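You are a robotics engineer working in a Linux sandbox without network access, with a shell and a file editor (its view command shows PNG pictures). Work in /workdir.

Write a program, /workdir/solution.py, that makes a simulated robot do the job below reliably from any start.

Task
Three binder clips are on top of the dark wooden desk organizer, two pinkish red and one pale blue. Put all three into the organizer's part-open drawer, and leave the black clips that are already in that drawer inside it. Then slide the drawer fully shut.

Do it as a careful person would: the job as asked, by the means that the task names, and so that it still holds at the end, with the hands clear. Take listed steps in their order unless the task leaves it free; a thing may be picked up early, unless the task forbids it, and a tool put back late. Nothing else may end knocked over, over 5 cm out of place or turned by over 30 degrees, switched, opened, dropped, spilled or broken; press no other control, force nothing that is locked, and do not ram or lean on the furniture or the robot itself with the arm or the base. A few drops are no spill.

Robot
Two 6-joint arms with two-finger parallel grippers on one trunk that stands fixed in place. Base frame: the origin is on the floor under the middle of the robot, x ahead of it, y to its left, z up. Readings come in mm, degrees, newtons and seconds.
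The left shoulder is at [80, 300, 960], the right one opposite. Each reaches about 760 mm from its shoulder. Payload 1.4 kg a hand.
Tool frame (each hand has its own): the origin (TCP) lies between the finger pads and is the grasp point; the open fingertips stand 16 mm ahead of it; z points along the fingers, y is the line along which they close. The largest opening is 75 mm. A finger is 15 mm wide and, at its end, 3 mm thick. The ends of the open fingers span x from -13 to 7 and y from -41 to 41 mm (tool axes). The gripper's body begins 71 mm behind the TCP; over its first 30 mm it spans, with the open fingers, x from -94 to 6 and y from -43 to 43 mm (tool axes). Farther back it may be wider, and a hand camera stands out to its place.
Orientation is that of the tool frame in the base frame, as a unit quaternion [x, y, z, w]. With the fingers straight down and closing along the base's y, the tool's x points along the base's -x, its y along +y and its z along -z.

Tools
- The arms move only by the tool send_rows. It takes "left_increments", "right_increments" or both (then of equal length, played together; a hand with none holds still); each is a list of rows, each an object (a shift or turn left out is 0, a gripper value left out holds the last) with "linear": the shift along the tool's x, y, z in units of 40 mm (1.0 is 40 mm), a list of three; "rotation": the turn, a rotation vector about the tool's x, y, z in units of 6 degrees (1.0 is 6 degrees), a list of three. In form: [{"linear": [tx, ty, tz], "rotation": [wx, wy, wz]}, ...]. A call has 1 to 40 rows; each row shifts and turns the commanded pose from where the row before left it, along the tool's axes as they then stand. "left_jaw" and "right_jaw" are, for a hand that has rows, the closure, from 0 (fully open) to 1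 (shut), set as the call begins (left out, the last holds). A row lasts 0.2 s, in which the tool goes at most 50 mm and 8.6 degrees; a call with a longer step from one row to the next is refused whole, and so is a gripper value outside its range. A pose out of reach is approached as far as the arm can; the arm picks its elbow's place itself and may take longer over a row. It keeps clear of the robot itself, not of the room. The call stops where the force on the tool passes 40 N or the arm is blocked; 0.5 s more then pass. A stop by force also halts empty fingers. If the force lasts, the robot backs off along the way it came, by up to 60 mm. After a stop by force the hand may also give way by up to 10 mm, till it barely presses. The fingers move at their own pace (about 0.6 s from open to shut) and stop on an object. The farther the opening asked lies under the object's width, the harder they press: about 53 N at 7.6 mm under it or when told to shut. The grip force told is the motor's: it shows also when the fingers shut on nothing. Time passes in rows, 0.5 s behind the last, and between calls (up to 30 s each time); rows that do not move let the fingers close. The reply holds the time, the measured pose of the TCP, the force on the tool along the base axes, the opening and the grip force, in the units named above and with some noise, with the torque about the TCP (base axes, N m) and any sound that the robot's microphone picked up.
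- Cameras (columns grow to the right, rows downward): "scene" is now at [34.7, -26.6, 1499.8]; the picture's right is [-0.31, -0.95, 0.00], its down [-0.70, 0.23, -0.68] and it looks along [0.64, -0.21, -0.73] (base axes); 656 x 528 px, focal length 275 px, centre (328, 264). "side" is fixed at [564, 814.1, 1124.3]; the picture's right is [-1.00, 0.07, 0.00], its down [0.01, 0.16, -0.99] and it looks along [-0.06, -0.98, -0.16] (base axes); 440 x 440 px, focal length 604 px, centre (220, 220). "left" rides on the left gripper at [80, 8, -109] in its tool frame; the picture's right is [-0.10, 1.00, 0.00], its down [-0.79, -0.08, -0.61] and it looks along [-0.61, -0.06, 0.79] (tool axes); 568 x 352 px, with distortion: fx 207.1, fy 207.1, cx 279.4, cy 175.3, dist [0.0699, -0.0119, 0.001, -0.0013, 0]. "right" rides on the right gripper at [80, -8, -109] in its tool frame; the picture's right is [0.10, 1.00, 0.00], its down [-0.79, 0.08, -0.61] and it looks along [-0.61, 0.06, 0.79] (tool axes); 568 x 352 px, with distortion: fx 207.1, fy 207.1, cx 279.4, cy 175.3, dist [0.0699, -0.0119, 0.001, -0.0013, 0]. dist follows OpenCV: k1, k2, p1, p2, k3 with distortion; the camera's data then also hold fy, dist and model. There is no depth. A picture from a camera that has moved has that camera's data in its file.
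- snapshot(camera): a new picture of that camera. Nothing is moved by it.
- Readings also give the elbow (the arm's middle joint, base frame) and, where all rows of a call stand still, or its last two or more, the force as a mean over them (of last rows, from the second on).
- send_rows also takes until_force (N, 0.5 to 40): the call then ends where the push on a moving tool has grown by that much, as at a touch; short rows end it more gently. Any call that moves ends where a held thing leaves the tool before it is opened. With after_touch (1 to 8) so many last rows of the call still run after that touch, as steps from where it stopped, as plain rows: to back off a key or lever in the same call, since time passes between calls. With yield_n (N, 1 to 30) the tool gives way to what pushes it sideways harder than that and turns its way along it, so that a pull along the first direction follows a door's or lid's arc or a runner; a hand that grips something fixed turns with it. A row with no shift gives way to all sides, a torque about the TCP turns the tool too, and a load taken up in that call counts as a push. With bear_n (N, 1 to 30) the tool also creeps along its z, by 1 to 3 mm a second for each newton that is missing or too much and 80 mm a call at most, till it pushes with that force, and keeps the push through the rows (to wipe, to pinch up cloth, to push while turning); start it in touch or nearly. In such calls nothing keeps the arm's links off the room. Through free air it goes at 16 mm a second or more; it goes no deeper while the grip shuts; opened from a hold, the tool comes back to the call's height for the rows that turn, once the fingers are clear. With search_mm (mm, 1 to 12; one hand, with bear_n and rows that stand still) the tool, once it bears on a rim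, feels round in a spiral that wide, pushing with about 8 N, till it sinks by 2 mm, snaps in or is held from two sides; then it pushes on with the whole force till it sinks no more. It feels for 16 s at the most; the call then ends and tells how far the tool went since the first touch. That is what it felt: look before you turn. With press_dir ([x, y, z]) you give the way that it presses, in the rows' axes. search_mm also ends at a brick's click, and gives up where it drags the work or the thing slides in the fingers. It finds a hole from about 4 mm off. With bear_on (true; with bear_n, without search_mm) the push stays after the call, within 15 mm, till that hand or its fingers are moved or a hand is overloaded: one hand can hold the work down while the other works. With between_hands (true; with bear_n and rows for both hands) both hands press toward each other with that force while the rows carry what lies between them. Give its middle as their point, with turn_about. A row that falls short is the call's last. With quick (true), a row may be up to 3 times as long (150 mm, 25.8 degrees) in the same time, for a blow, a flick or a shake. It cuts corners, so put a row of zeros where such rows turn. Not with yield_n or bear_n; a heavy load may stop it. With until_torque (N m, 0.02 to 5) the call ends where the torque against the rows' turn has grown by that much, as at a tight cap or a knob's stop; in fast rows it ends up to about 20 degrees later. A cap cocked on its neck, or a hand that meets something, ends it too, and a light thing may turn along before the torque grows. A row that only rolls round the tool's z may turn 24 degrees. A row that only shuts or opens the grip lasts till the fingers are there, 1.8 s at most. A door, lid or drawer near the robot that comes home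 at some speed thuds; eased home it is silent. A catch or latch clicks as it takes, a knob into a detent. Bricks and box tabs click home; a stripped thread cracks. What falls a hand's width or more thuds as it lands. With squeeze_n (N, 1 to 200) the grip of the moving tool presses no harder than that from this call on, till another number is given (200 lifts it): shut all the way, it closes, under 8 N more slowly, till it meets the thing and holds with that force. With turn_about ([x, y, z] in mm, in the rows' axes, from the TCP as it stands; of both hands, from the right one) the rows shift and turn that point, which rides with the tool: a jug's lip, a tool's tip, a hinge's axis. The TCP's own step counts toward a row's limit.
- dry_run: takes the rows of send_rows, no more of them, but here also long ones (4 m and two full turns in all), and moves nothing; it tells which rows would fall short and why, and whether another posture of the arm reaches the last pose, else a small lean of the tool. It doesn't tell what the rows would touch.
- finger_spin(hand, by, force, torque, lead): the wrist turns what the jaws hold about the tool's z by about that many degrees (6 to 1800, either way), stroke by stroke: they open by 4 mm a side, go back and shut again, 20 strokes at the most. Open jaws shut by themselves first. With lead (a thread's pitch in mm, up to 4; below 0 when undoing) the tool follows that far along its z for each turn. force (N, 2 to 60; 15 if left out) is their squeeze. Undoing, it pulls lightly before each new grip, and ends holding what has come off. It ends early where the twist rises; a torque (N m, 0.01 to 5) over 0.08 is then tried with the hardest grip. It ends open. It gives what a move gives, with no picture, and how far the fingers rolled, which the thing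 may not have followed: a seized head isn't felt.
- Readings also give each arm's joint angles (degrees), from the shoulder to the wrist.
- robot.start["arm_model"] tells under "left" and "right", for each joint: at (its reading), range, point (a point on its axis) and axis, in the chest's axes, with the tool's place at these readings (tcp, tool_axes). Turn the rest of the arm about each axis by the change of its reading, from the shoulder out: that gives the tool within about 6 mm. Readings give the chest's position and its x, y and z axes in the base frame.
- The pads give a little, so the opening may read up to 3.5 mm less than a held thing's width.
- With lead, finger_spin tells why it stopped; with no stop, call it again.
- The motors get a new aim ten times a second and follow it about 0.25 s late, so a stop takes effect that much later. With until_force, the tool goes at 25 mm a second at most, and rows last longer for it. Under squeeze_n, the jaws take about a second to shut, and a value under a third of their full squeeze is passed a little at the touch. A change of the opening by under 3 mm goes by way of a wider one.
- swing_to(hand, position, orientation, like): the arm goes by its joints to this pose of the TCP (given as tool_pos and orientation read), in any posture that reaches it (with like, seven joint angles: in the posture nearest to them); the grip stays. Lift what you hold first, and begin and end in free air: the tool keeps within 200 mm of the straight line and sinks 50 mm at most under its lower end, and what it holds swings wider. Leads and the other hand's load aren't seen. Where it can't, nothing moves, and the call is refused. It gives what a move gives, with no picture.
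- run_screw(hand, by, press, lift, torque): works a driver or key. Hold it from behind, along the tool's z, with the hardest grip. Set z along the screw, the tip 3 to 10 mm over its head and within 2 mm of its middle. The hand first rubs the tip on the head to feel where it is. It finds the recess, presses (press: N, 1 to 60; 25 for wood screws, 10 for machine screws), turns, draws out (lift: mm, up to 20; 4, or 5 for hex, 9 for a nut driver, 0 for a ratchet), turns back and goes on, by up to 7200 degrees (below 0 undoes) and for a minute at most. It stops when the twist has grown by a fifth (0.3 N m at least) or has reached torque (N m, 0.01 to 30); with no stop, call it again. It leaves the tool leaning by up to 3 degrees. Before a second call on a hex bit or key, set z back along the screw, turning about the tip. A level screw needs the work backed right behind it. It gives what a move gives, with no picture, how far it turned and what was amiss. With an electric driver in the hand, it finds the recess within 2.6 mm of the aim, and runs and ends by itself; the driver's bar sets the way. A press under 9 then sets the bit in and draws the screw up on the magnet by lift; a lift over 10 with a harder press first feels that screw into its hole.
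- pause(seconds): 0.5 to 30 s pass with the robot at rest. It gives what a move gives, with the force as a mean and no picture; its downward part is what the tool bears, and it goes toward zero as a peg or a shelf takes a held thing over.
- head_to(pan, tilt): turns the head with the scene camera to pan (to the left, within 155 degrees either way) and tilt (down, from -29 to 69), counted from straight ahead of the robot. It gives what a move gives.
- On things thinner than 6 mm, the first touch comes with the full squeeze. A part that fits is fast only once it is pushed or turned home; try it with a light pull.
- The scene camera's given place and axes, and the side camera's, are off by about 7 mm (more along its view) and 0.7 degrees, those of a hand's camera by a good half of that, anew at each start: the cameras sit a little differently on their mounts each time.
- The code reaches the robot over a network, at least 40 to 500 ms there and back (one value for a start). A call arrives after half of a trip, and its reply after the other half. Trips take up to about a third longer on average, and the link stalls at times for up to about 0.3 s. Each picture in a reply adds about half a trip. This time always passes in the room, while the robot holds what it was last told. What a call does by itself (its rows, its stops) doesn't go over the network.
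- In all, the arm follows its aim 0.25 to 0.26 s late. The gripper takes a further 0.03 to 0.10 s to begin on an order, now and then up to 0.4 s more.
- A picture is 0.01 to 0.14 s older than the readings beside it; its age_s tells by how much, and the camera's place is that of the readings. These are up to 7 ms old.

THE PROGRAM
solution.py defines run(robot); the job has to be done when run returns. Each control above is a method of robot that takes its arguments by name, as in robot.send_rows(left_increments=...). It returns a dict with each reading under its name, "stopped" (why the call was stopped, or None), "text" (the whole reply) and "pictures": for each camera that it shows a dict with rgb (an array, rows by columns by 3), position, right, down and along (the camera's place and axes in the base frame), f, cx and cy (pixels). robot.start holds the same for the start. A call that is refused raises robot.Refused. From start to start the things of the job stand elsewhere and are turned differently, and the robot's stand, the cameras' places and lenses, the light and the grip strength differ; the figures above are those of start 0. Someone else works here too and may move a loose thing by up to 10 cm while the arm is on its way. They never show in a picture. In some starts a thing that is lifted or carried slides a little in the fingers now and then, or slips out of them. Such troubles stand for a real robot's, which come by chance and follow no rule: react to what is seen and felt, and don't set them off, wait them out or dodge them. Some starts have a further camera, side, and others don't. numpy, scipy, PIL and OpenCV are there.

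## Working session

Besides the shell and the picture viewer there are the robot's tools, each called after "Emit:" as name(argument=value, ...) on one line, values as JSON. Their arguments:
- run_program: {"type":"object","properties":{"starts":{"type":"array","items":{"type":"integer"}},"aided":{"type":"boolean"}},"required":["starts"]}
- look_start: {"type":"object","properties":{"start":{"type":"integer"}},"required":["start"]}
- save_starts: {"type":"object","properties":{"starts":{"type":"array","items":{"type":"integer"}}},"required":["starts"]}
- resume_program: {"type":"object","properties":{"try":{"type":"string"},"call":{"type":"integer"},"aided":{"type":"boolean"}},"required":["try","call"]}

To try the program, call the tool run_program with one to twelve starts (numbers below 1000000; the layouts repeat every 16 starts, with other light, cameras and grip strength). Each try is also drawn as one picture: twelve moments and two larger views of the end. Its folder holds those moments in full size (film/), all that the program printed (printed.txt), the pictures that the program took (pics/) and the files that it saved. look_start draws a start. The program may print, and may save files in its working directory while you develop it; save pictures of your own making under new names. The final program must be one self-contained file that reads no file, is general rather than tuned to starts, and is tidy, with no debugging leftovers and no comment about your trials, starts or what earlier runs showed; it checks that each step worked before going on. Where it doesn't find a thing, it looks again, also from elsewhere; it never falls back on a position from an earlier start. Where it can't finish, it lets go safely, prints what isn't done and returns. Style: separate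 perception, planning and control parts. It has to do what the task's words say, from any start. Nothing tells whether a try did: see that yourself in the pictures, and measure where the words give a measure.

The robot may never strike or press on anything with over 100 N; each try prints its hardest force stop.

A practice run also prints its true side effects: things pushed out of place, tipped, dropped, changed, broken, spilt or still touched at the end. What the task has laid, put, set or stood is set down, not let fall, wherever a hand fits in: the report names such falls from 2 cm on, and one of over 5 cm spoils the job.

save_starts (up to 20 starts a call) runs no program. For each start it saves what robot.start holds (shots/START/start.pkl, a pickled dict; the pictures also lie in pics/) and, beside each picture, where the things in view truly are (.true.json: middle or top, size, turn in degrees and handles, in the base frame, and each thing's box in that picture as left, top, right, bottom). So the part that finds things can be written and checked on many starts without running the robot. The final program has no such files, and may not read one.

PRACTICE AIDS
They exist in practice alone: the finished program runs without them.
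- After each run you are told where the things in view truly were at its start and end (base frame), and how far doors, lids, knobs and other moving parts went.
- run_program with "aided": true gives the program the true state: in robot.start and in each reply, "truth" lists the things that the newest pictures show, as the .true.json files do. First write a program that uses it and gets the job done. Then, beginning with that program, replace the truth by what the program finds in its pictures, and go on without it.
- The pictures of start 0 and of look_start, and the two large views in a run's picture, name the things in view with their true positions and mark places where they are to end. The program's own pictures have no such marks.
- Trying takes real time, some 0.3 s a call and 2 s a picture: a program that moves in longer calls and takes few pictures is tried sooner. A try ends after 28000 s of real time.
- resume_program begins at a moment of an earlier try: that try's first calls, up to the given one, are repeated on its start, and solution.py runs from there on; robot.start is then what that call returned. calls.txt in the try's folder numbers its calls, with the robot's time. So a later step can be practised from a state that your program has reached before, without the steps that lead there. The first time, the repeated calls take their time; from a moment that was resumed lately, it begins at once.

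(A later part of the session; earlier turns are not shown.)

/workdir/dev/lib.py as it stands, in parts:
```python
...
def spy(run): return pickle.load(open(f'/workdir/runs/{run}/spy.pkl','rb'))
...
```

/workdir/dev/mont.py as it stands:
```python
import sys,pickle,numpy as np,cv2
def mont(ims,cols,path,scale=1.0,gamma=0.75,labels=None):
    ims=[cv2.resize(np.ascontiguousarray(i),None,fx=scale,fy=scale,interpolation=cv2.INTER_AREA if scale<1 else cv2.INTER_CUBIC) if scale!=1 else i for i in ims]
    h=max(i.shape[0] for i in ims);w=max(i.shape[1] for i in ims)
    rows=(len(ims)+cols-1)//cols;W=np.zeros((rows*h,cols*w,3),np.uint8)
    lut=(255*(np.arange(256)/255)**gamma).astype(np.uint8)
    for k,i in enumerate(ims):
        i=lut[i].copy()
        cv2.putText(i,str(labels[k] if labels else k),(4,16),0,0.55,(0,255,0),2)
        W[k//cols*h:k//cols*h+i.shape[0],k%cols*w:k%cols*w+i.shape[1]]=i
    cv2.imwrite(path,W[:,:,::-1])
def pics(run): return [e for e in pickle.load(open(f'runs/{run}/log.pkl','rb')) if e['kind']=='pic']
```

```bash
cd /workdir; cat runs/017_start217/trace.txt | grep -v "  open\|SCENE\|freed" | cut -c1-170 | tac | sed -n '1,150p' | tac | head -120
```

```text
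V11 right [-46.2  35.9  56.4] h25 t47 sup 0.67/141 op 80.1 corr [-0.7 -0.8 -0.9] 
  close_in shift [ 2.3  0.5 -1.5]
   go 7 [-40.5  35.7  38.7] h25 t48 err [ 1.7 -1.   1.7] gap 68.5
  GRIP gap 16.5 [-41.   37.6  39.4] h25 t48
  setting [-120.3 -240.7  -27.9] h-3 t40 clear 10.3 fall 3.0
   go 26 [-132.3 -240.1   45.8] h-3 t40 err [-0.7  0.1 -1.3] gap 15.4
V12 right [-135.6 -237.6   44.7] h-3 t39 sup 0.72/180 op 80.5 corr [-3.3  2.4 -1.1] load [ 1.4  0.1 -1.1]
     | bla[ -72 -121  -74] y134 d2.2, bla[ -71 -241  -74] y34 d2.9
  setting [-119.1 -240.9  -27.2] h-3 t40 clear 9.2 fall 3.0
   go 9 [-125.  -242.     1.4] h-3 t40 err [-1.3 -1.4 -1.4] gap 15.4
V13 right [-125.1 -241.1    1.9] h-3 t39 sup 0.69/215 op 80.6 corr [-0.1  0.9  0.5] 
   go 8 [-119.1 -242.   -27.4] h-3 t40 err [ 0.  -1.1 -0.2] gap 15.4
   go 12 [-160.  -239.5   59.3] h-3 t40 err [-0.8  0.1 -3.4] gap 27.3
V14 right [-160.7 -241.4   59.1] h-3 t40 sup 0.72/215 op 80.9 corr [-0.7 -1.9 -0.3] 
     | red[ 56 194   0] y73 d3.0
PLAN left red[ 56 194   0] y73 d3.0 (0, 16.0, 34, 10, 0.8) [ 46.6 196.7  37.3] h-17 t55 2.1 -> [-112.3 -100.1  -32.1] h-6 t50 6.2 4s
   go 17 [-367.3 -389.2  171. ] h-23 t12 err [-0.3  0.3  1.5] gap 27.3
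   go 25 [ 44.9 196.5  82.5] h-17 t55 err [-1.7 -0.2  0.2] gap 69.0
V15 left [ 46.4 193.3  82.6] h-17 t55 sup 0.63/63 op 80.9 corr [ 1.4 -3.2  0.1] 
     | red[ 58 189   0] y71 d1.6, blu[45 97  0] y128 d3.2
   go 7 [ 49.  193.3  58.1] h-18 t55 err [ 0.9  0.9 -1.7] gap 69.0
V16 left [ 51.1 191.   56.1] h-18 t55 sup 0.60/70 op 80.9 corr [ 2.  -2.4 -2. ] 
  close_in shift [ 0.6  1.1 -0.2]
   go 7 [ 47.8 192.3  34.4] h-18 t55 err [-1.  -1.3 -2.7] gap 69.0
   go 3 [ 48.4 195.7  34.9] h-19 t55 err [-0.3  2.1 -2.2] gap 69.0
   go 3 [ 47.7 192.9  34.8] h-19 t55 err [-1.1 -0.7 -2.2] gap 69.0
  TROUBLE in grip the fingers got no good hold of a clip
  TROUBLE in stow_clips the fingers got no good hold of a clip
   go 9 [ 47.2 192.7  88.7] h-19 t54 err [-0.2 -0.7 -4.3] gap 68.9
V17 left [ 46.6 192.6  88.2] h-19 t54 sup 0.63/60 op 80.9 corr [-0.6 -0.1 -0.4] 
     | red[ 58 193   0] y70 d1.5, blu[46 98  0] y131 d3.5
PLAN left blu[46 98  0] y131 d3.5 (1, 19.0, 32, 10, 0.8) [ 38.  104.2  35.3] h-39 t55 4.1 -> [-116.3 -100.1  -29.6] h-6 t50 8.6 7s
   go 11 [ 38.5 103.7  80.9] h-39 t55 err [ 0.5 -0.4  0.6] gap 50.1
V18 left [ 37.9 103.8  80.5] h-39 t55 sup 0.68/41 op 80.9 corr [-0.6  0.1 -0.4] 
     | blu[46 98  0] y132 d1.9
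   go 7 [ 37.9 102.7  52.3] h-39 t54 err [-0.8 -1.  -5.5] gap 50.1
V19 left [ 38.7 102.9  50.5] h-39 t54 sup 0.47/53 op 80.9 corr [ 0.8  0.3 -1.8] 
  close_in shift [ 1.5  0.1 -0.8]
   go 7 [ 41.1 106.   31.6] h-37 t55 err [ 0.9  2.3 -2.8] gap 50.1
   go 4 [ 40.3 103.2  38.8] h-38 t55 err [ 0.1 -0.5  4.4] gap 50.1
   go 4 [ 39.8 105.2  31. ] h-38 t55 err [-0.4  1.5 -3.5] gap 50.1
  GRIP gap 17.6 [ 41.4 104.9  33. ] h-38 t55
  setting [-116.6 -100.1  -30.8] h-6 t50 clear 5.0 fall 7.0
   go 25 [-140.7  -97.    42. ] h-6 t49 err [-1.7  0.7 -2.2] gap 17.6
V20 left [-137.6  -96.1   39.1] h-5 t49 sup 0.73/274 op 81.3 corr [ 3.1  0.9 -2.9] load [ 1.1  0.1 -4.4]
     | red[ 58 193   0] y70 d1.5, bla[ -72 -241  -74] y34 d2.9
  setting [-112.3 -100.6  -33.2] h-6 t50 clear 4.9 fall 7.0
   go 9 [-127.1  -98.9   -5.9] h-6 t49 err [-1.4  0.3 -2.8] gap 17.6
V21 left [-127.3  -98.4   -5.5] h-5 t50 sup 0.63/293 op 81.3 corr [-0.2  0.5  0.4] 
   go 8 [-111.2 -101.5  -30.6] h-6 t50 err [ 1.  -1.   2.5] gap 17.6
   go 3 [-111.6 -101.3  -32.6] h-6 t50 err [ 0.7 -0.7  0.5] gap 17.6
   go 13 [-170.3  -96.6   53. ] h-6 t49 err [-0.2 -1.  -4.6] gap 29.3
V22 left [-168.1  -94.8   51.5] h-7 t49 sup 0.80/302 op 81.5 corr [ 2.2  1.8 -1.5] 
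     | 
PLAN left red[ 58 193   0] y70 d1.5 (0, 16.0, 34, 10, 0.8) [ 48.4 196.   37.3] h-20 t55 4.0 -> [-126.   -52.3  -29.6] h3 t40 7.9 3s
   go 23 [ 50.6 195.   84.3] h-20 t56 err [ 2.2 -1.   2. ] gap 69.3
V23 left [ 50.7 195.   84.4] h-20 t56 sup 0.57/60 op 81.5 corr [ 0.1 -0.   0.1] 
     | red[ 58 199   0] y69 d1.4
   go 7 [ 48.9 203.6  58.8] h-21 t55 err [ 0.1  0.9 -1. ] gap 69.3
V24 left [ 49.6 200.8  58. ] h-21 t55 sup 0.59/68 op 81.5 corr [ 0.7 -2.7 -0.8] 
  close_in shift [ 1.8 -4.1 -0.7]
   go 7 [ 50.6 197.7  38.9] h-21 t55 err [ 0.  -0.7  2.2] gap 69.3
  TROUBLE in grip the fingers got no good hold of a clip
  TROUBLE in stow_clips the fingers got no good hold of a clip
   go 9 [ 51.1 197.7  93.4] h-21 t55 err [-0.1 -1.7 -5.9] gap 69.6
V25 left [ 51.1 197.9  93.5] h-21 t55 sup 0.68/53 op 81.5 corr [0.  0.2 0. ] 
     | red[ 59 193   0] y71 d1.4
PLAN left red[ 59 193   0] y71 d1.4 (0, 16.0, 34, 10, 0.8) [ 49.2 191.8  37.3] h6 t55 5.9 -> [-125.1  -51.5  -29.8] h-6 t40 9.5 3s
   go 12 [ 49.4 191.1  84.1] h6 t55 err [ 0.3 -0.8  1.8] gap 69.6
V26 left [ 50.  190.6  84.6] h6 t55 sup 0.62/71 op 81.5 corr [ 0.6 -0.5  0.6] 
     | red[ 58 195   0] y71 d1.4
   go 7 [ 49.  194.   61.3] h6 t55 err [0.4 0.5 1.5] gap 69.6
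V27 left [ 49.6 192.2  61. ] h6 t55 sup 0.69/78 op 81.5 corr [ 0.7 -1.8 -0.3] 
  close_in shift [ 1.9  1.3 -0.8]
   go 7 [ 48.4 196.   33.2] h7 t54 err [-2.   1.2 -3.2] gap 69.6
   go 4 [ 50.8 194.7  34.4] h6 t55 err [ 0.4 -0.1 -2. ] gap 69.6
  TROUBLE in grip the fingers got no good hold of a clip
  TROUBLE in stow_clips the fingers got no good hold of a clip
   go 9 [ 51.3 191.4  98.4] h6 t55 err [ 0.1 -0.3  0.4] gap 69.5
V28 left [ 51.5 191.9  99. ] h6 t55 sup 0.72/65 op 81.5 corr [0.3 0.5 0.6] 
     | red[ 68 195   0] y103 d1.5
PLAN left red[ 68 195   0] y103 d1.5 (0, 16.0, 34, 10, 0.8) [ 58.6 193.5  37.3] h8 t55 4.8 -> [-125.9  -52.3  -29.7] h3 t40 8.6 3s
   go 6 [ 58.2 191.1  82.7] h7 t55 err [-0.4 -2.4  0.4] gap 69.5
V29 left [ 58.2 191.2  82.7] h7 t55 sup 0.70/71 op 81.5 corr [-0.   0.1  0. ] 
     | red[ 68 195   0] y102 d1.4
   go 7 [ 58.9 194.5  59.2] h8 t55 err [ 0.4  1.2 -0.6] gap 69.5
V30 left [ 59.4 192.9  58.1] h8 t55 sup 0.73/78 op 81.5 corr [ 0.5 -1.6 -1. ] 
  close_in shift [ 2.8  1.1 -1. ]
   go 7 [ 61.  193.3  37.9] h7 t55 err [-0.3 -1.2  1.7] gap 69.5
  TROUBLE in grip the fingers got no good hold of a clip
  TROUBLE in stow_clips the fingers got no good hold of a clip
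   go 9 [ 61.9 190.6 102.7] h7 t55 err [ 1.4 -0.9  3.2] gap 69.3
V31 left [ 61.9 192.  103.5] h7 t55 sup 0.74/62 op 81.5 corr [0.1 1.4 0.8] 
     | red[ 69 195   0] y105 d2.9
PLAN left red[ 69 195   0] y105 d2.9 (0, 16.0, 34, 10, 0.8) [ 59.1 193.2  37.3] h10 t55 6.9 -> [-125.9  -52.3  -29.7] h3 t40 10.7 3s
   go 7 [ 57.5 192.2  76.2] h9 t54 err [-1.6 -1.  -6.1] gap 69.3
V32 left [ 57.4 192.2  75.1] h9 t54 sup 0.58/74 op 81.5 corr [-0.1 -0.  -1.1] 
     | red[ 68 195   0] y102 d1.3
   go 7 [ 56.9 193.1  52.8] h7 t55 err [-1.  -0.5 -7. ] gap 69.3
V33 left [ 57.6 190.9  52.2] h7 t55 sup 0.73/78 op 81.5 corr [ 0.7 -2.2 -0.6] 
  close_in shift [ 4.6  1.2 -1.2]
   go 7 [ 62.2 194.3  39.6] h7 t55 err [-0.3 -0.5  3.5] gap 69.3
   go 3 [ 61.6 195.2  33.1] h7 t54 err [-0.8  0.5 -3. ] gap 69.3
   go 3 [ 63.1 194.1  35. ] h7 t55 err [ 0.6 -0.7 -1.1] gap 69.3
  TROUBLE in grip the fingers got no good hold of a clip
  TROUBLE in stow_clips the fingers got no good hold of a clip
   go 9 [ 65.3 191.6 103.1] h6 t55 err [ 0.5 -1.5  2.3] gap 69.0
V34 left [ 65.2 193.2 103.8] h6 t55 sup 0.74/62 op 81.5 corr [-0.1  1.6  0.6] 
     | red[ 69 195   0] y104 d4.1
PLAN left red[ 69 195   0] y104 d4.1 (0, 16.0, 34, 10, 0.8) [ 58.7 193.7  37.3] h9 t55 8.9 -> [-125.9  -52.3  -29.7] h3 t40 12.7 3s
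   go 7 [ 57.8 192.5  74.8] h8 t54 err [-0.9 -1.1 -7.4] gap 69.0
V35 left [ 57.7 192.8  73.8] h8 t54 sup 0.57/74 op 81.5 corr [-0.2  0.2 -1. ] 
     | red[ 67 195   0] y101 d1.5
   go 7 [ 57.1 194.1  57. ] h6 t55 err [-0.3 -0.1 -2.8] gap 69.0
V36 left [ 57.8 191.8  56.6] h6 t55 sup 0.70/79 op 81.5 corr [ 0.7 -2.2 -0.4] 
  close_in shift [ 4.8  0.6 -1.3]
   go 7 [ 62.8 193.2  38.7] h6 t55 err [ 0.6 -1.5  2.7] gap 69.0
   go 3 [ 62.3 194.9  35.7] h6 t55 err [ 0.1  0.1 -0.2] gap 69.0
  TROUBLE in grip the fingers got no good hold of a clip
  TROUBLE in stow_clips the fingers got no good hold of a clip
```

```bash
cd /workdir && cat runs/017_start211/trace.txt | grep -v "SCENE\|freed" | cut -c1-170 | grep -B12 -A1 "TROUBLE" | head -60; grep -h GRIP runs/017*/trace.txt | awk '{print $3}' | sort -n | tr '\n' ' '
```

```text
V13 left [ 18.5 211.6  75.3] h-41 t54 sup 0.74/58 op 81.5 corr [-3.9  2.5 -9. ] 
     | red[ 29 218   0] y38 d1.7
  open 69 -> 69.1 [ 18.5 211.6  75.3] h-41 t54
   go 7 [ 21.  224.2  56.4] h-37 t55 err [-0.2  0.2 -3.4] gap 69.1
V14 left [ 22.5 219.1  59.6] h-37 t55 sup 0.52/54 op 81.5 corr [ 1.5 -5.1  3.2] 
   go 6 [ 31.5 214.8  59.6] h-37 t55 err [0.4 0.7 3. ] gap 69.1
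V15 left [ 31.5 215.1  59.8] h-37 t55 sup 0.75/55 op 81.5 corr [0.  0.3 0.1] 
  close_in shift [  9.4 -13.5  -3.5]
   go 8 [ 31.5 210.3  36.9] h-37 t55 err [ 1.  -0.1  3.1] gap 69.1
   go 3 [ 32.1 211.6  37.3] h-37 t55 err [1.5 1.1 3.5] gap 69.1
   go 4 [ 31.4 210.3  35.2] h-37 t55 err [ 0.8 -0.1  1.4] gap 69.1
  open 69 -> 69.0 [ 31.2 211.9  35.8] h-37 t55
  TROUBLE in grip the fingers got no good hold of a clip
  TROUBLE in stow_clips the fingers got no good hold of a clip
  open 69 -> 69.0 [ 31.2 211.9  35.8] h-37 t55
--
  open 69 -> 69.0 [ 31.5 211.3  82.4] h-38 t54
   go 10 [ 30.7 210.3  95.4] h-21 t49 err [-0.5  0.7 -2.8] gap 69.0
V17 left [ 32.2 210.   97.5] h-21 t49 sup 0.71/56 op 81.5 corr [ 1.5 -0.3  2.2] 
     | red[ 41 204   0] y52 d1.5
  open 69 -> 69.0 [ 32.2 210.   97.5] h-21 t49
   go 8 [ 24.1 207.9  48.9] h-18 t51 err [ -7.7   1.3 -11.3] gap 69.0
V18 left [ 22.9 211.3  47.6] h-18 t51 sup 0.68/68 op 81.5 corr [-1.1  3.4 -1.4] 
  close_in shift [-0.1  2.3 -0.5]
   go 6 [ 30.2 209.6  34.8] h-17 t52 err [-1.5  0.6 -2.4] gap 69.0
   go 4 [ 30.5 210.3  33.6] h-17 t52 err [-1.2  1.4 -3.6] gap 69.0
   go 4 [ 29.9 209.   33.8] h-18 t52 err [-1.8  0.1 -3.3] gap 69.0
  open 69 -> 69.0 [ 29.9 210.5  32.4] h-17 t52
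  TROUBLE in grip the fingers got no good hold of a clip
  TROUBLE in stow_clips the fingers got no good hold of a clip
  open 69 -> 69.0 [ 29.9 210.5  32.4] h-17 t52
--
PLAN left red[ 41 207   0] y54 d1.5 (0, 16.0, 34, 10, 0.8) [ 32.1 210.8  38.1] h-21 t50 5.8 -> [-122.7  -51.3  -26. ] h-6 t40 10.5 8s
  open 69 -> 69.0 [ 30.2 210.4  88.1] h-17 t52
   go 7 [ 32.2 211.6  96. ] h-21 t50 err [ 0.1  0.8 -2.2] gap 69.0
V20 left [ 31.9 211.6  95.3] h-21 t50 sup 0.75/57 op 81.5 corr [-0.3 -0.1 -0.6] 
     | red[ 41 208   0] y54 d1.5
  open 69 -> 69.0 [ 31.9 211.6  95.3] h-21 t50
   go 8 [ 31.6 211.5  55.2] h-21 t52 err [-0.7  0.  -5. ] gap 69.0
V21 left [ 32.2 210.7  56.4] h-21 t52 sup 0.69/65 op 81.5 corr [ 0.6 -0.8  1.2] 
  close_in shift [ 0.1 -1.9 -0.7]
   go 7 [ 34.  208.6  42. ] h-21 t53 err [ 1.5 -0.9  5. ] gap 69.0
   go 5 [ 32.5 209.6  35.4] h-21 t52 err [ 0.1  0.1 -1.6] gap 69.0
  open 69 -> 68.9 [ 32.6 211.3  34.1] h-20 t52
  TROUBLE in grip the fingers got no good hold of a clip
  TROUBLE in stow_clips the fingers got no good hold of a clip
  open 69 -> 68.9 [ 32.6 211.3  34.1] h-20 t52
11.8 12.2 12.4 12.4 12.4 12.5 12.5 14.5 15.4 15.8 15.9 15.9 16.2 16.5 16.5 17.1 17.1 17.2 17.2 17.2 17.2 17.2 17.2 17.3 17.3 17.4 17.4 17.4 17.4 17.4 17.5 17.5 17.5 17.5 17.6 17.6 17.8 18.7 18.8 18.9 19.1 19.3 19.4 19.7 
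```

```bash
cd /workdir && python3 - <<'E'
import sys; sys.path.insert(0,'/workdir/dev')
from lib import *
for run in ('017_start217','017_start211'):
    L=spy(run);print(run)
    for n,(name,kw,r) in enumerate(L):
        if name=='send_rows' and kw.get('squeeze_n'):
            h='left' if 'left_increments' in kw else 'right';print(n,h,r[h+'_finger_gap'],r[h+'_grasp_force'],r['stopped'],len(kw[h+'_increments']),round(r['time_s']-[x[2] for x in L[:n] if x[0]=='send_rows'][-1]['time_s'],2))
print(L[n][2].keys())
print([r['text'] for name,kw,r in L if name=='send_rows' and kw.get('squeeze_n')][-2])
E
```

```text
017_start217
26 right 25.1 0.2 None 8 2.5
41 right 24.7 0.0 None 8 2.5
53 right 16.5 0.0 None 8 2.9
76 left 29.1 0.0 None 8 2.3
91 left 17.6 27.9 None 8 2.6
112 left 29.7 0.0 None 8 2.3
125 left 25.9 0.0 None 8 2.4
137 left 29.3 0.1 None 8 2.4
151 left 28.2 0.1 None 8 2.3
164 left 25.5 0.1 None 8 2.4
176 left 28.6 0.0 None 8 2.4
188 left 24.8 0.1 None 8 2.6
017_start211
26 right 17.5 29.3 None 8 2.3
46 right 17.1 28.6 None 8 2.2
72 left 29.4 0.1 None 8 2.2
86 left 25.3 0.1 None 8 2.3
99 left 28.9 0.0 None 8 2.1
111 left 15.8 28.5 None 8 3.2
dict_keys(['stopped', 'text', 'time_s', 'left_tool_pos', 'left_orientation', 'left_force', 'left_moment', 'left_finger_gap', 'left_grasp_force', 'left_joint angles', 'left_elbow', 'right_tool_pos', 'right_orientation', 'right_force', 'right_moment', 'right_finger_gap', 'right_grasp_force', 'right_joint angles', 'right_elbow', "right joints allow a turn about the tool's z of", 'chest position', 'chest axes', 'head pan, tilt', 'pictures'])
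time_s: 286.8
left_tool_pos: [699.0, 191.3, 867.9]
left_orientation: [0.19, 0.887, -0.083, 0.414]
left_force: [5.2, -1.6, -0.8]
left_mean force: [0.51, -0.09, -0.15]
left_moment: [0.02, 0.04, 0.03]
left_finger_gap: 28.9
left_grasp_force: 0.0
left_joint angles: [7.3, 59.4, 0.0, 52.9, 19.0, 77.6, -11.4]
left_elbow: [305.3, 269.3, 1095.4]
right_tool_pos: [278.6, -399.7, 1013.5]
right_orientation: [0.173, 0.981, -0.017, 0.092]
right_force: [-0.2, -1.0, -0.6]
right_mean force: [0.51, 0.14, -0.28]
right_moment: [-0.03, 0.0, 0.0]
right_finger_gap: 28.9
right_grasp_force: 0.1
right_joint angles: [-24.3, -6.8, 0.0, 102.4, 73.6, 89.3, -4.2]
right_elbow: [51.5, -297.4, 1222.5]
left joints allow a turn about the tool's z of: [100.0, -130.0]
chest position: [-0.1, -0.0, 960.1]
chest axes: [[1.0, 0.0, 0.0], [0.0, 1.0, 0.0], [0.0, 0.0, 1.0]]
head pan, tilt: [0.0, 48.0]
```

```bash
cd /workdir && python3 - <<'E'
import sys; sys.path.insert(0,'/workdir/dev')
from lib import *
for run in ('013_start63','014_start83','014_start85','015_start135','016_start207','016_start212','017_start222','017_start228','017_start229','017_start210'):
    L=spy(run);o=[]
    for n,(name,kw,r) in enumerate(L):
        if name=='send_rows' and kw.get('squeeze_n'):
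            h='left' if 'left_increments' in kw else 'right';o.append('%s/%sN/%.1fs'%(r[h+'_finger_gap'],r[h+'_grasp_force'],r['time_s']-[x[2] for x in L[:n] if x[0]=='send_rows'][-1]['time_s']))
    print(run,o)
E
for s in 228 229 210; do echo == $s; grep -v "   go\|  open" runs/017_start$s/trace.txt | grep -B4 -A7 "TROUBLE" | cut -c1-210; done
```

```text
013_start63 ['12.2/26.2N/4.6s', '17.5/25.2N/4.4s', '21.5/25.0N/4.2s']
014_start83 ['17.5/28.7N/3.9s', '17.2/28.2N/4.3s', '22.6/28.8N/4.7s']
014_start85 ['17.3/28.8N/4.1s', '17.4/28.1N/3.9s', '21.6/26.0N/4.3s', '17.4/28.1N/3.7s', '17.5/28.0N/3.9s']
015_start135 ['12.3/21.7N/4.7s', '17.4/28.3N/3.9s', '28.9/24.2N/4.2s', '17.3/27.6N/3.9s', '35.3/26.3N/3.8s']
016_start207 ['11.9/19.3N/4.2s', '28.4/26.0N/3.8s', '39.7/24.7N/3.6s', '15.6/26.2N/4.4s']
016_start212 ['0.0/40.3N/4.6s', '15.7/24.2N/4.4s', '15.6/25.7N/4.5s', '17.4/24.8N/3.9s', '30.8/25.5N/3.4s']
017_start222 ['17.1/28.6N/2.5s', '12.4/14.7N/2.5s', '18.7/0.1N/2.4s']
017_start228 ['17.4/24.1N/2.4s', '17.4/24.7N/2.4s', '15.4/24.6N/3.0s', '17.4/25.8N/2.5s', '14.5/16.7N/2.4s']
017_start229 ['17.5/27.8N/2.2s', '12.5/14.3N/2.2s', '16.2/10.5N/2.4s', '17.2/26.9N/2.2s', '18.9/0.1N/2.2s']
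017_start210 ['18.8/0.0N/2.4s', '17.4/25.3N/2.3s', '17.3/26.4N/2.4s', '16.5/9.4N/2.5s']
== 228
SCENE gre[ -50 -106    0] y92 d5.2, red[-5 86  0] y75 d3.2, red[-81 100   0] y120 d2.8, blu[ 33 242   0] y45 d8.4, bla[ -74 -241  -74] y36 d3.5, bla[ -72 -121  -74] y134 d2.7, bla[ -94 -182  -74] y173 d2.6, bla
PLAN right red[-81 100   0] y120 d2.8 (0, 16.0, 34, 10, 0.8) [-90.   95.2  36.8] h30 t58 2.4 -> [-120.6 -247.7  -29.6] h-3 t40 4.0 12s
V3 right [-86.2  91.9  79.4] h29 t58 sup 0.88/139 op 80.7 corr [ 3.4 -3.3 -4.1] 
     | red[-7 88  0] y77 d2.6, red[-29 154   0] y137 d2.9
  TROUBLE in stow_clips a clip is not where it was seen
V4 right [-86.   91.1 140.2] h29 t58 sup 0.77/65 op 80.7 corr [-0.8  0.   0.4] 
     | red[-28 153   0] y131 d1.8, red[-7 88  0] y77 d2.6
  freed
SCENE gre[ -50 -106    0] y92 d5.2, red[-7 88  0] y77 d2.6, blu[ 33 242   0] y45 d8.4, bla[ -74 -241  -74] y36 d3.5, bla[ -72 -121  -74] y134 d2.7, bla[ -94 -182  -74] y173 d2.6, bla[-93 -63 -74] y93 d2.6, red[
PLAN left red[-28 153   0] y131 d1.8 (1, 19.0, 32, 10, 0.8) [-35.3 159.7  35.3] h-44 t55 2.2 -> [-75.8  27.7  39.1] h12 t60 9.1 13s
V5 left [-30.8 156.   79.1] h-44 t54 sup 0.53/93 op 80.7 corr [ 5.4 -3.8 -1.1] 
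     | red[-27 142   0] y129 d2.2, red[-5 69  0] y84 d3.5, blu[ 34 233   0] y31 d1.7
== 229
SCENE gre[ -49 -106    0] y91 d5.3, red[ 64 159   0] y144 d1.7, bla[ -72 -120  -74] y136 d2.6, bla[ -72 -241  -74] y32 d2.7, bla[-92 -58 -74] y90 d2.9, bla[ -93 -181  -74] y172 d2.5, red[-45  22   0] y120 d2.2,
PLAN right red[-45  22   0] y120 d2.2 (0, 16.0, 34, 10, 0.8) [-50.9  16.   40.1] h45 t38 5.8 -> [-126.2 -136.   -28.8] h0 t30 6.7 15s
V13 right [-51.1  14.5  92.5] h45 t37 sup 0.78/123 op 81.5 corr [ 1.2 -0.9 -1. ] 
     | red[ 64 159   0] y144 d1.7, red[24  1  0] y127 d3.1
  TROUBLE in stow_clips a clip is not where it was seen
V14 right [-80.5 -12.5 147.8] h45 t36 sup 0.81/114 op 81.5 corr [-1.9  1.   0.7] 
     | red[24  0  0] y127 d2.5, red[ 64 159   0] y144 d1.7
  freed
SCENE gre[ -49 -106    0] y91 d5.3, red[ 64 159   0] y144 d1.7, bla[ -72 -120  -74] y136 d2.6, bla[ -72 -241  -74] y32 d2.7, bla[-92 -58 -74] y90 d2.9, bla[ -93 -181  -74] y172 d2.5, blu[-119 -248  -74] y90 d3.
PLAN right red[24  0  0] y127 d2.5 (0, 16.0, 34, 10, 0.8) [15.5 -4.  37.7] h27 t52 2.6 -> [-115.9 -136.   -31. ] h0 t45 4.2 5s
V15 right [ 1.2 -9.7 84.1] h28 t52 sup 0.49/82 op 81.5 corr [-0.8  0.5 -0.7] 
     | red[ 64 159   0] y144 d1.7
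  TROUBLE in stow_clips a clip is not where it was seen
V16 right [  1.2 -10.2 145. ] h28 t53 sup 0.91/57 op 81.5 corr [ 0.3 -0.   0.6] 
     | red[ 64 159   0] y144 d1.7
  freed
V17 right [-238.2 -149.   149.4] h1 t20 sup 0.80/283 op 81.0 corr [-1.1  0.9  0.9] 
     | red[ 64 159   0] y144 d1.7, bla[ -71 -120  -74] y136 d2.9, bla[ -73 -241  -74] y30 d3.4, bla[ -93 -181  -74] y172 d2.5, bla[-96 -60 -74] y92 d3.5
V18 right [-154.1 -170.3   71.1] h61 t15 sup 0.61/171 op 80.6 corr [-0.4  1.   1.2] 
     | bla[ -93 -181  -74] y171 d2.5, bla[-92 -58 -74] y93 d2.9, bla[ -70 -120  -74] y131 d3.1, bla[ -72 -242  -74] y32 d4.2
== 210
PLAN left blu[-43 193   0] y-3 d3.6 (1, 19.0, 32, 10, 0.8) [-51.6 193.   38.5] h-3 t35 0.8 -> [-121.1 -100.   -32. ] h-6 t40 3.9 8s
V3 left [-50.2 190.6  98.5] h-3 t35 sup 0.74/78 op 80.5 corr [ 0.7 -1.3 -1.7] 
     | red[ 36 259   0] y44 d1.8, red[ 23 125   0] y40 d1.9, blu[-44 192   0] y-4 d2.2
V4 left [-51.1 194.3  56. ] h-4 t34 sup 0.79/173 op 80.5 corr [ 0.5 -0.3 -0. ] 
  TROUBLE in close_in a clip is no longer where it was seen
  TROUBLE in stow_clips a clip is no longer where it was seen
V5 left [-50.6 194.8 116.3] h-4 t34 sup 0.69/70 op 80.5 corr [0.1 0.3 0.4] 
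     | red[ 36 259   0] y44 d1.9, red[ 23 124   0] y41 d2.0
  freed
V6 left [-170.7  170.7  158.5] h0 t19 sup 0.62/224 op 80.4 corr [ 0.  -0.   0.7] 
     | red[ 23 124   0] y41 d2.0
V7 left [-118.5  140.4  108.5] h-19 t28 sup 0.64/244 op 80.7 corr [1.6 0.3 0.3] 
     | red[ 36 258   0] y44 d2.1, red[ 23 124   0] y41 d2.0
```

```bash
cd /workdir && grep -v "SCENE" runs/017_start228/trace.txt | cut -c1-150 | grep -n "op 8[2-9]" | head; grep -h "SOUND" runs/01[67]*/trace.txt | cut -c1-140 | sort | uniq -c | head -20; grep -c SOUND runs/01[67]*/trace.txt | tr '\n' ' '; grep -c "NOT ARR" runs/01[67]*/trace.txt | grep -v ":0"
```

```text
2:scene [710.5 -21.4 838.2] op 83 gre[ -50 -106    0] y92 d5.2, red[-8 87  0] y75 d6.3, red[-80 100   0] y118 d6.7, blu[ 33 242   0] y45 d8.4 hat [(arra
175:V36 left [-142.6  -81.7   46.3] h-16 t50 sup 0.59/275 op 82.5 corr [ 4.   1.7 -0.7] 
179:V37 right [-164.3 -175.1   72.6] h60 t15 sup 0.44/156 op 82.9 corr [ 3.1 -1.6  1.5] 
182:V38 right [-182.7 -165.7   57.1] h-54 t14 sup 0.69/195 op 83.3 corr [ 2.7 -1.1 -0.6] 
187:V39 right [-214.  -186.1  -51.7] h0 t60 sup 0.50/238 op 83.7 corr [2.9 2.5 1.1] 
      2 SOUND .0]] head pan, tilt: [0.0, 48.0] heard: thud
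      2 SOUND .0]] head pan, tilt: [0.0, 48.1] heard: thud
      1 SOUND .0]] head pan, tilt: [0.1, 48.1] heard: thud
      1 SOUND 0]] head pan, tilt: [-0.1, 47.9] heard: thud
      1 SOUND 0]] head pan, tilt: [-0.1, 48.1] heard: thud
runs/016_start200/trace.txt:0 runs/016_start201/trace.txt:0 runs/016_start202/trace.txt:0 runs/016_start203/trace.txt:0 runs/016_start204/trace.txt:0 runs/016_start205/trace.txt:0 runs/016_start206/trace.txt:0 runs/016_start207/trace.txt:0 runs/016_start208/trace.txt:1 runs/016_start209/trace.txt:1 runs/016_start212/trace.txt:1 runs/016_start213/trace.txt:1 runs/017_start210/trace.txt:0 runs/017_start211/trace.txt:0 runs/017_start214/trace.txt:0 runs/017_start215/trace.txt:1 runs/017_start217/trace.txt:0 runs/017_start218/trace.txt:1 runs/017_start219/trace.txt:0 runs/017_start220/trace.txt:1 runs/017_start222/trace.txt:0 runs/017_start223/trace.txt:0 runs/017_start228/trace.txt:0 runs/017_start229/trace.txt:0 runs/017_start228/trace.txt:1
```

```bash
cd /workdir; ls; wc -l src/*.py; cat src/g_control.py
```

```text
dev
mk.sh
pics
runs
shots
solution.py
src
start0
v
  177 src/a_geometry.py
  144 src/b_models.py
   65 src/b_zlinkage.py
  242 src/c_vision.py
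  143 src/d_sight.py
  341 src/e_things.py
  341 src/f_planning.py
  165 src/g_control.py
  231 src/h_job.py
 1849 total


# ======================================================================================
# Control
# ======================================================================================

EMPTY_GAP = 6.0
RESTING = {"left": Pose((300, 420, 1020), tool_axes(20, 10)), "right": Pose((280, -400, 1010), tool_axes(-20, 10))}


def tool_reading(reply, side):
    return Pose(reply[f"{side}_tool_pos"], Rotation.from_quat(reply[f"{side}_orientation"]).as_matrix())


class Arm:
    """One arm, moved by its readings (base frame)."""

    FRICTION = np.array([0.2, 0.58, 0.33, 0.3, 0.24, 0.27])

    def __init__(self, robot, side):
        self.robot, self.side = robot, side
        self.linkage = Linkage(robot.start, side, Pose())
        self.aim = None
        self.note(robot.start)

    def note(self, reply):
        """Takes the readings. Where the arm was stopped or fell short, it aims anew at where it is."""
        self.read = tool_reading(reply, self.side)
        self.gap = float(reply[f"{self.side}_finger_gap"])
        if self.aim is None or reply["stopped"] or "out of reach" in reply["text"]:
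            self.aim = self.read

    def send(self, aims, **options):
        """Plays the aims as rows."""
        for first in range(0, len(aims), 40):
            poses = Pose.row([self.aim, *aims[first:first + 40]])
            rows = [{"linear": (step.p / 40).tolist(), "rotation": (turn_vector(step.R) / 6).tolist()}
                    for step in poses[:-1].inverse() @ poses[1:]]
            reply = self.robot.send_rows(**{f"{self.side}_increments": rows}, **options)
            self.aim = poses[-1]
            self.note(reply)
            if reply["stopped"]:
                raise Trouble(f"the {self.side} arm was stopped: {reply['stopped']}")

    def follow(self, path, **options):
        """Goes along a row of poses, leading each joint by what friction makes it lag."""
        joints, aims = self.linkage.joints(self.read), [self.aim]
        lag = np.clip(self.linkage.joints(self.aim) - joints, -2 * self.FRICTION, 2 * self.FRICTION)
        for wanted in self.linkage.joints(path):
            lag = np.clip(lag + 8 * (wanted - joints), np.minimum(lag, -self.FRICTION), np.maximum(lag, self.FRICTION))
            joints = wanted
            aims.extend(aims[-1].path_to(self.linkage.pose(joints + lag), 40))
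        self.send(aims[1:], **options)

    def set_gap(self, gap, rows=4, **options):
        """Moves the fingers. The arm aims at where it is, since a lead would make it creep on."""
        closure = float(np.clip(1 - gap / OPEN_GAP, 0, 1))
        self.send([self.read] * rows, **{f"{self.side}_jaw": closure}, **options)

    def withdraw(self):
        """Goes straight up, then to its resting pose."""
        self.follow(self.read.path_to(self.read.shifted(max(1000 - self.read.p[2], 0) * UP), 30))
        self.follow(self.read.path_to(RESTING[self.side], 30))


class Hand:
    """An arm with its camera, by which it knows where its tool truly is (organizer's frame)."""

    SQUEEZE = 28.0
    LEAST_SUPPORT = 0.3

    def __init__(self, arm, scene):
        self.arm, self.scene, self.side = arm, scene, arm.side
        start = arm.robot.start
        self.first_view = View(start["pictures"][self.side])
        self.stated = self.first_view.stated.inverse() @ tool_reading(start, self.side)
        self.calibration = Calibration(Linkage(start, self.side, scene.organizer))
        self.planner = Planner(scene, self.calibration, self.stated.inverse())
        self.in_camera, self.located, self.load = None, False, None

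    @property
    def pose(self):
        return self.calibration.true(self.scene.organizer.inverse() @ self.arm.read)

    def look(self, load_in_view=False):
        """Takes a picture, and corrects by it the hand's place, the drawer's opening and a load in full view."""
        view = View(self.arm.robot.snapshot(camera=self.side)["pictures"][self.side])
        if self.in_camera is None:
            self.in_camera = find_fingers([view, self.first_view], self.stated)
        view.cover([solid.placed(self.in_camera) for solid in hand_solids(self.arm.gap)], 3)
        if load_in_view:
            view.pose = self.in_camera.inverse()
            self.load = fit_clip(view, self.load, (7, 3, 7, 3, 6, 3)) or self.load
        if self.load:
            view.cover([self.load.solid().placed(self.in_camera)], 3)
        self.locate(view)
        return view

    def locate(self, view):
        read = self.scene.organizer.inverse() @ view.stated @ self.stated
        self.calibration.move_to(read)
        locator = Locator(view, read, self.calibration, self.in_camera, self.scene)
        fit = locator.fit(self.scene.opening, lost=not self.located)
        if self.located and fit.support() < self.LEAST_SUPPORT:
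            fit = locator.fit(self.scene.opening, lost=True)
        if fit.support() >= self.LEAST_SUPPORT:
            self.calibration.state, self.calibration.cov = fit.x[:-1], fit.cov[:-1, :-1]
            self.scene.slide_drawer(fit.x[-1], np.sqrt(fit.cov[-1, -1]))
            self.located = True
        elif not self.located:
            raise Trouble(f"the {self.side} hand's camera doesn't make out the organizer")
        view.pose = self.calibration.true(read) @ self.in_camera.inverse()

    def overlooking_height(self, tool, thing):
        """A height above the tool's pose from which the camera has the whole thing in view."""
        for height in (60, 45):
            corners = (self.stated @ tool.shifted(height * UP).inverse() @ thing.pose)(thing.kind.corners)
            if self.first_view.shows(self.first_view.project(corners), 15).all():
                return height
        return 30

    def router(self, but=None):
        checks = self.planner.checks(self.arm.gap, self.scene.obstacles(but), self.load)
        return Router(self.planner, checks, laden=self.load is not None)

    def follow(self, path):
        self.arm.follow(self.scene.organizer @ self.calibration.reading(path))
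        if self.load and self.arm.gap < EMPTY_GAP:
            raise Trouble("the clip slipped out of the fingers")

    def move(self, goal, short=0.0):
        """Goes to the goal, or stops so much short of it on the way down."""
        router = self.router()
        self.follow(router.paced(router.route(self.pose, goal, short)))

    def arrive(self, goal):
        """Goes to the goal and makes up for what friction leaves of the way; tells whether it got there."""
        self.move(goal)
        for _ in range(2):
            if np.linalg.norm(self.pose.p - goal.p) > 2.8:
                self.follow(self.pose.path_to(goal, 1.2))
        return np.linalg.norm(self.pose.p - goal.p) < 6.5

    def rise(self, height, but=None):
        router = self.router(but)
        self.follow(router.paced(router.climb(self.pose, height)))

    def rest(self):
        resting = self.scene.organizer.inverse() @ RESTING[self.side]
        if np.linalg.norm(self.arm.read.p - RESTING[self.side].p) > 40:
            self.move(self.calibration.true(resting))

    def open(self, gap):
        self.load = None
        if abs(self.arm.gap - gap) > 3:
            self.arm.set_gap(gap)

    def grip(self, clip):
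        """Shuts the fingers on the clip; opens them again if they have no good hold of it."""
        gap = self.arm.gap
        self.arm.set_gap(0, rows=8, squeeze_n=self.SQUEEZE)
        if self.arm.gap < EMPTY_GAP or not squarely_held(clip.kind, self.arm.gap):
            self.open(gap)
            raise Trouble("the fingers got no good hold of a clip")
        self.load = as_held(self.pose, clip)
```

```bash
cd /workdir; cat src/h_job.py
```

```text
# ======================================================================================
# The job
# ======================================================================================

HEAD_LOOKS = [(0, 48), (-15, 52), (15, 44), (0, 38)]
# A hand's viewpoints: place, heading and tilt. The first of each shows much of the organizer.
VIEWPOINTS = {"left": [((-170, 170, 160), 0, 20), ((-120, 140, 110), -20, 28), ((-130, 260, 100), 5, 25),
                       ((-150, -20, 80), -60, 15)],
              "right": [((-235, -150, 150), 0, 20), ((-150, -170, 70), 60, 15), ((-130, -150, 60), -50, 15),
                        ((-130, -100, 130), 25, 20)]}
MOST_TROUBLES = 10
SHUT = 1.0


class Job:
    def __init__(self, robot):
        self.robot = robot
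        self.arms = {side: Arm(robot, side) for side in ("left", "right")}
        self.scene, self.hands, self.active = None, {}, None

    def find_scene(self):
        for arm in self.arms.values():
            arm.withdraw()
        for pan, tilt in HEAD_LOOKS:
            self.robot.head_to(pan=pan, tilt=tilt)
            view = View(self.robot.snapshot(camera="scene")["pictures"]["scene"])
            organizer, opening, support = find_organizer(view)
            if support > 0.5:
                self.scene = Scene(organizer, opening)
                self.scene.hat = find_hat(view, self.scene.top())
                self.scene.update(view, ON_TOP)
                self.hands = {side: Hand(arm, self.scene) for side, arm in self.arms.items()}
                return
        raise Trouble("the organizer was not found")

    def use(self, side):
        """The hand, once the other one is out of its way."""
        if self.active not in (None, self.hands[side]):
            self.active.rest()
        self.active = self.hands[side]
        return self.active

    def view_from(self, side, number):
        hand = self.use(side)
        place, heading, tilt = VIEWPOINTS[side][number]
        hand.move(hand.planner.within_reach(Pose(place, tool_axes(heading, tilt))))
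        self.scene.update(hand.look(), EVERYTHING if side == "right" else ON_TOP)

    def survey(self):
        for side, number in (("right", 0), ("right", 1), ("left", 0)):
            self.view_from(side, number)

    def search(self):
        """Looks from one place after another till all clips are accounted for."""
        for side in sorted(self.hands, key=lambda side: self.hands[side] is not self.active):
            for number in range(len(VIEWPOINTS[side])):
                if not self.scene.all_found():
                    self.view_from(side, number)

    def hover(self, hand, clip, grasp):
        """Brings the open hand over the clip; gives the grasp that suits the clip as it is seen from there."""
        for _ in range(3):
            hand.open(grasp.gap)
            hand.move(grasp.tool, short=hand.overlooking_height(grasp.tool, clip))
            view = hand.look()
            if clip not in self.scene.update(view, ON_TOP) and self.scene.presence(view, clip, hidden=0) < 0.6:
                self.scene.forget(clip)
                raise Trouble("a clip is not where it was seen")
            grasps = hand.planner.grasps(clip, self.scene.obstacles(clip), near=grasp.tool)
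            if not grasps:
                raise Trouble("a clip can't be grasped as it lies now")
            before, grasp = grasp, min(grasps, key=lambda other: other.cost + (other.hold != grasp.hold))
            if before.tool.way_to(grasp.tool) < 60:
                break
        hand.open(grasp.gap)
        return grasp

    def close_in(self, hand, clip, tool):
        """Stops just short of the tool's pose; gives that pose corrected by where the clip is from there."""
        for _ in range(3):
            hand.move(tool, short=22.5)
            view = hand.look()
            seen = fit_clip(view, clip, (7, 7, 5, 2, 2, 5))
            if seen is None:
                if self.scene.presence(view, clip) < 0.3:
                    self.scene.forget(clip)
                    raise Trouble("a clip is no longer where it was seen")
                break
            shift = seen.middle - clip.middle
            clip.pose, tool = seen.pose, tool.shifted(shift)
            if np.linalg.norm(shift) < 7:
                break
        return tool

    def pick(self, hand, clip, grasp):
        try:
            hand.arrive(self.close_in(hand, clip, self.hover(hand, clip, grasp).tool))
            self.scene.forget(clip)
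            self.scene.untouched = False
            hand.grip(clip)
        except Trouble:
            hand.planner.failed_grasps.append(grasp.tool)
            raise

    def setting_near(self, hand, spots, wish):
        poses, _ = hand.planner.settings(hand.load, hand.arm.gap + RELEASE_PLAY, spots, self.scene.obstacles(),
                                         lambda tools: wish.way_to(tools) / 60)
        if not len(poses):
            raise Trouble("there is no room to set the clip down")
        return poses[0]

    def lower(self, hand, spots, setting):
        """Brings the held clip down on one of the spots, near the setting unless something is in the way."""
        for _ in range(3):
            setting = self.setting_near(hand, spots, setting)
            hand.move(setting, short=75)
            self.scene.update(hand.look(load_in_view=True), EVERYTHING if spots[0, 2] == FLOOR_Z else ON_TOP)
            setting = self.setting_near(hand, spots, setting)
            hand.move(setting, short=30)
            hand.look()
            if hand.arrive(setting):
                return
            hand.rise(60)
            spots = spots[np.linalg.norm((spots - setting(hand.load.middle))[:, :2], axis=1) > 20]
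        raise Trouble("something keeps the clip from coming down")

    def set_down(self, hand, spots, setting):
        self.lower(hand, spots, setting)
        clip = at_rest(hand.pose, hand.load, spots[0, 2])
        self.scene.things.append(clip)
        hand.open(hand.arm.gap + RELEASE_PLAY)
        hand.rise(90, but=clip)
        self.scene.update(hand.look(), COLOURED)

    def free_hand(self):
        """After a trouble: sets down what the hand in use still holds and lifts it off the work."""
        hand = self.active
        if hand.load and hand.arm.gap > EMPTY_GAP:
            self.set_down(hand, self.scene.top_spots(), hand.pose)
        else:
            hand.open(max(hand.arm.gap, 30))
            hand.rise(60)
            self.scene.update(hand.look(), COLOURED)

    def stow_clips(self):
        """Returns once fresh pictures of the drawer and the top show no clip outside the drawer."""
        for _ in range(9):
            self.search()
            if not self.scene.outside():
                for number in (1, 2):
                    self.view_from("right", number)
                self.search()
            if not self.scene.outside():
                return
            planners = {side: hand.planner for side, hand in self.hands.items()}
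            transfer = choose_transfer(self.scene, planners, self.scene.outside())
            hand = self.use(transfer.side)
            self.pick(hand, transfer.clip, transfer.grasp)
            self.set_down(hand, transfer.spots, transfer.setting)
        raise Trouble("the clips don't get into the drawer")

    def push_drawer(self, hand, tool, stride):
        """Pushes the drawer's face with the shut fingers till the tool is at the pose."""
        hand.follow(hand.pose.path_to(tool, stride))
        self.scene.slide_drawer(max(FRONT_X - hand.pose(finger_tips(0))[:, 0].max(), 0), 5)

    def shut_drawer(self):
        hand = self.use("right")
        for beyond in (10, 14, 18):
            home = hand.planner.push()
            hand.open(0)
            hand.move(home.shifted((-self.scene.opening - 25, 0, 0)))
            hand.look()
            if self.scene.opening > 20:
                self.push_drawer(hand, home.shifted((-7, 0, 0)), 4)
                hand.look()
            self.push_drawer(hand, home.shifted((beyond, 0, 0)), 0.5)
            hand.follow(hand.pose.path_to(home.shifted((-40, 0, 0)), 10))
            self.view_from("right", 0)
            if self.scene.opening < SHUT:
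                return
        raise Trouble("the drawer doesn't go fully shut")

    def persist(self, step):
        """Repeats the step after a trouble, a few times."""
        for troubles in range(MOST_TROUBLES):
            try:
                if troubles:
                    self.free_hand()
                return step()
            except (Trouble, self.robot.Refused) as trouble:
                if troubles == MOST_TROUBLES - 1:
                    raise
                print(f"Trying again: {trouble}.")

    def do(self):
        self.find_scene()
        for step in (self.survey, self.stow_clips, self.shut_drawer):
            self.persist(step)
        if not self.scene.all_found():
            raise Trouble("a clip is nowhere to be seen")
        self.active.rest()

    def give_up(self):
        """Lets go safely and takes the hand off the work, as far as that can be done."""
        if self.active:
            for step in (self.free_hand, self.active.rest):
                try:
                    step()
                except Exception as trouble:
                    print(f"While letting go: {trouble}.")

    def left_undone(self):
        if self.scene is None:
            return "no clip was moved and the drawer was not shut"
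        stowed = sum(self.scene.in_drawer(clip) for kind in COLOURED for clip in self.scene.believed(kind))
        state = "shut" if self.scene.opening < SHUT else "not shut"
        return f"{stowed} of the 3 clips are in the drawer, and it is {state}"


def run(robot):
    job = Job(robot)
    try:
        job.do()
    except Exception as trouble:
        job.give_up()
        print(f"Not done, as {trouble}: {job.left_undone()}.")
    else:
        print("Done: the three clips are in the drawer and it is shut.")
```

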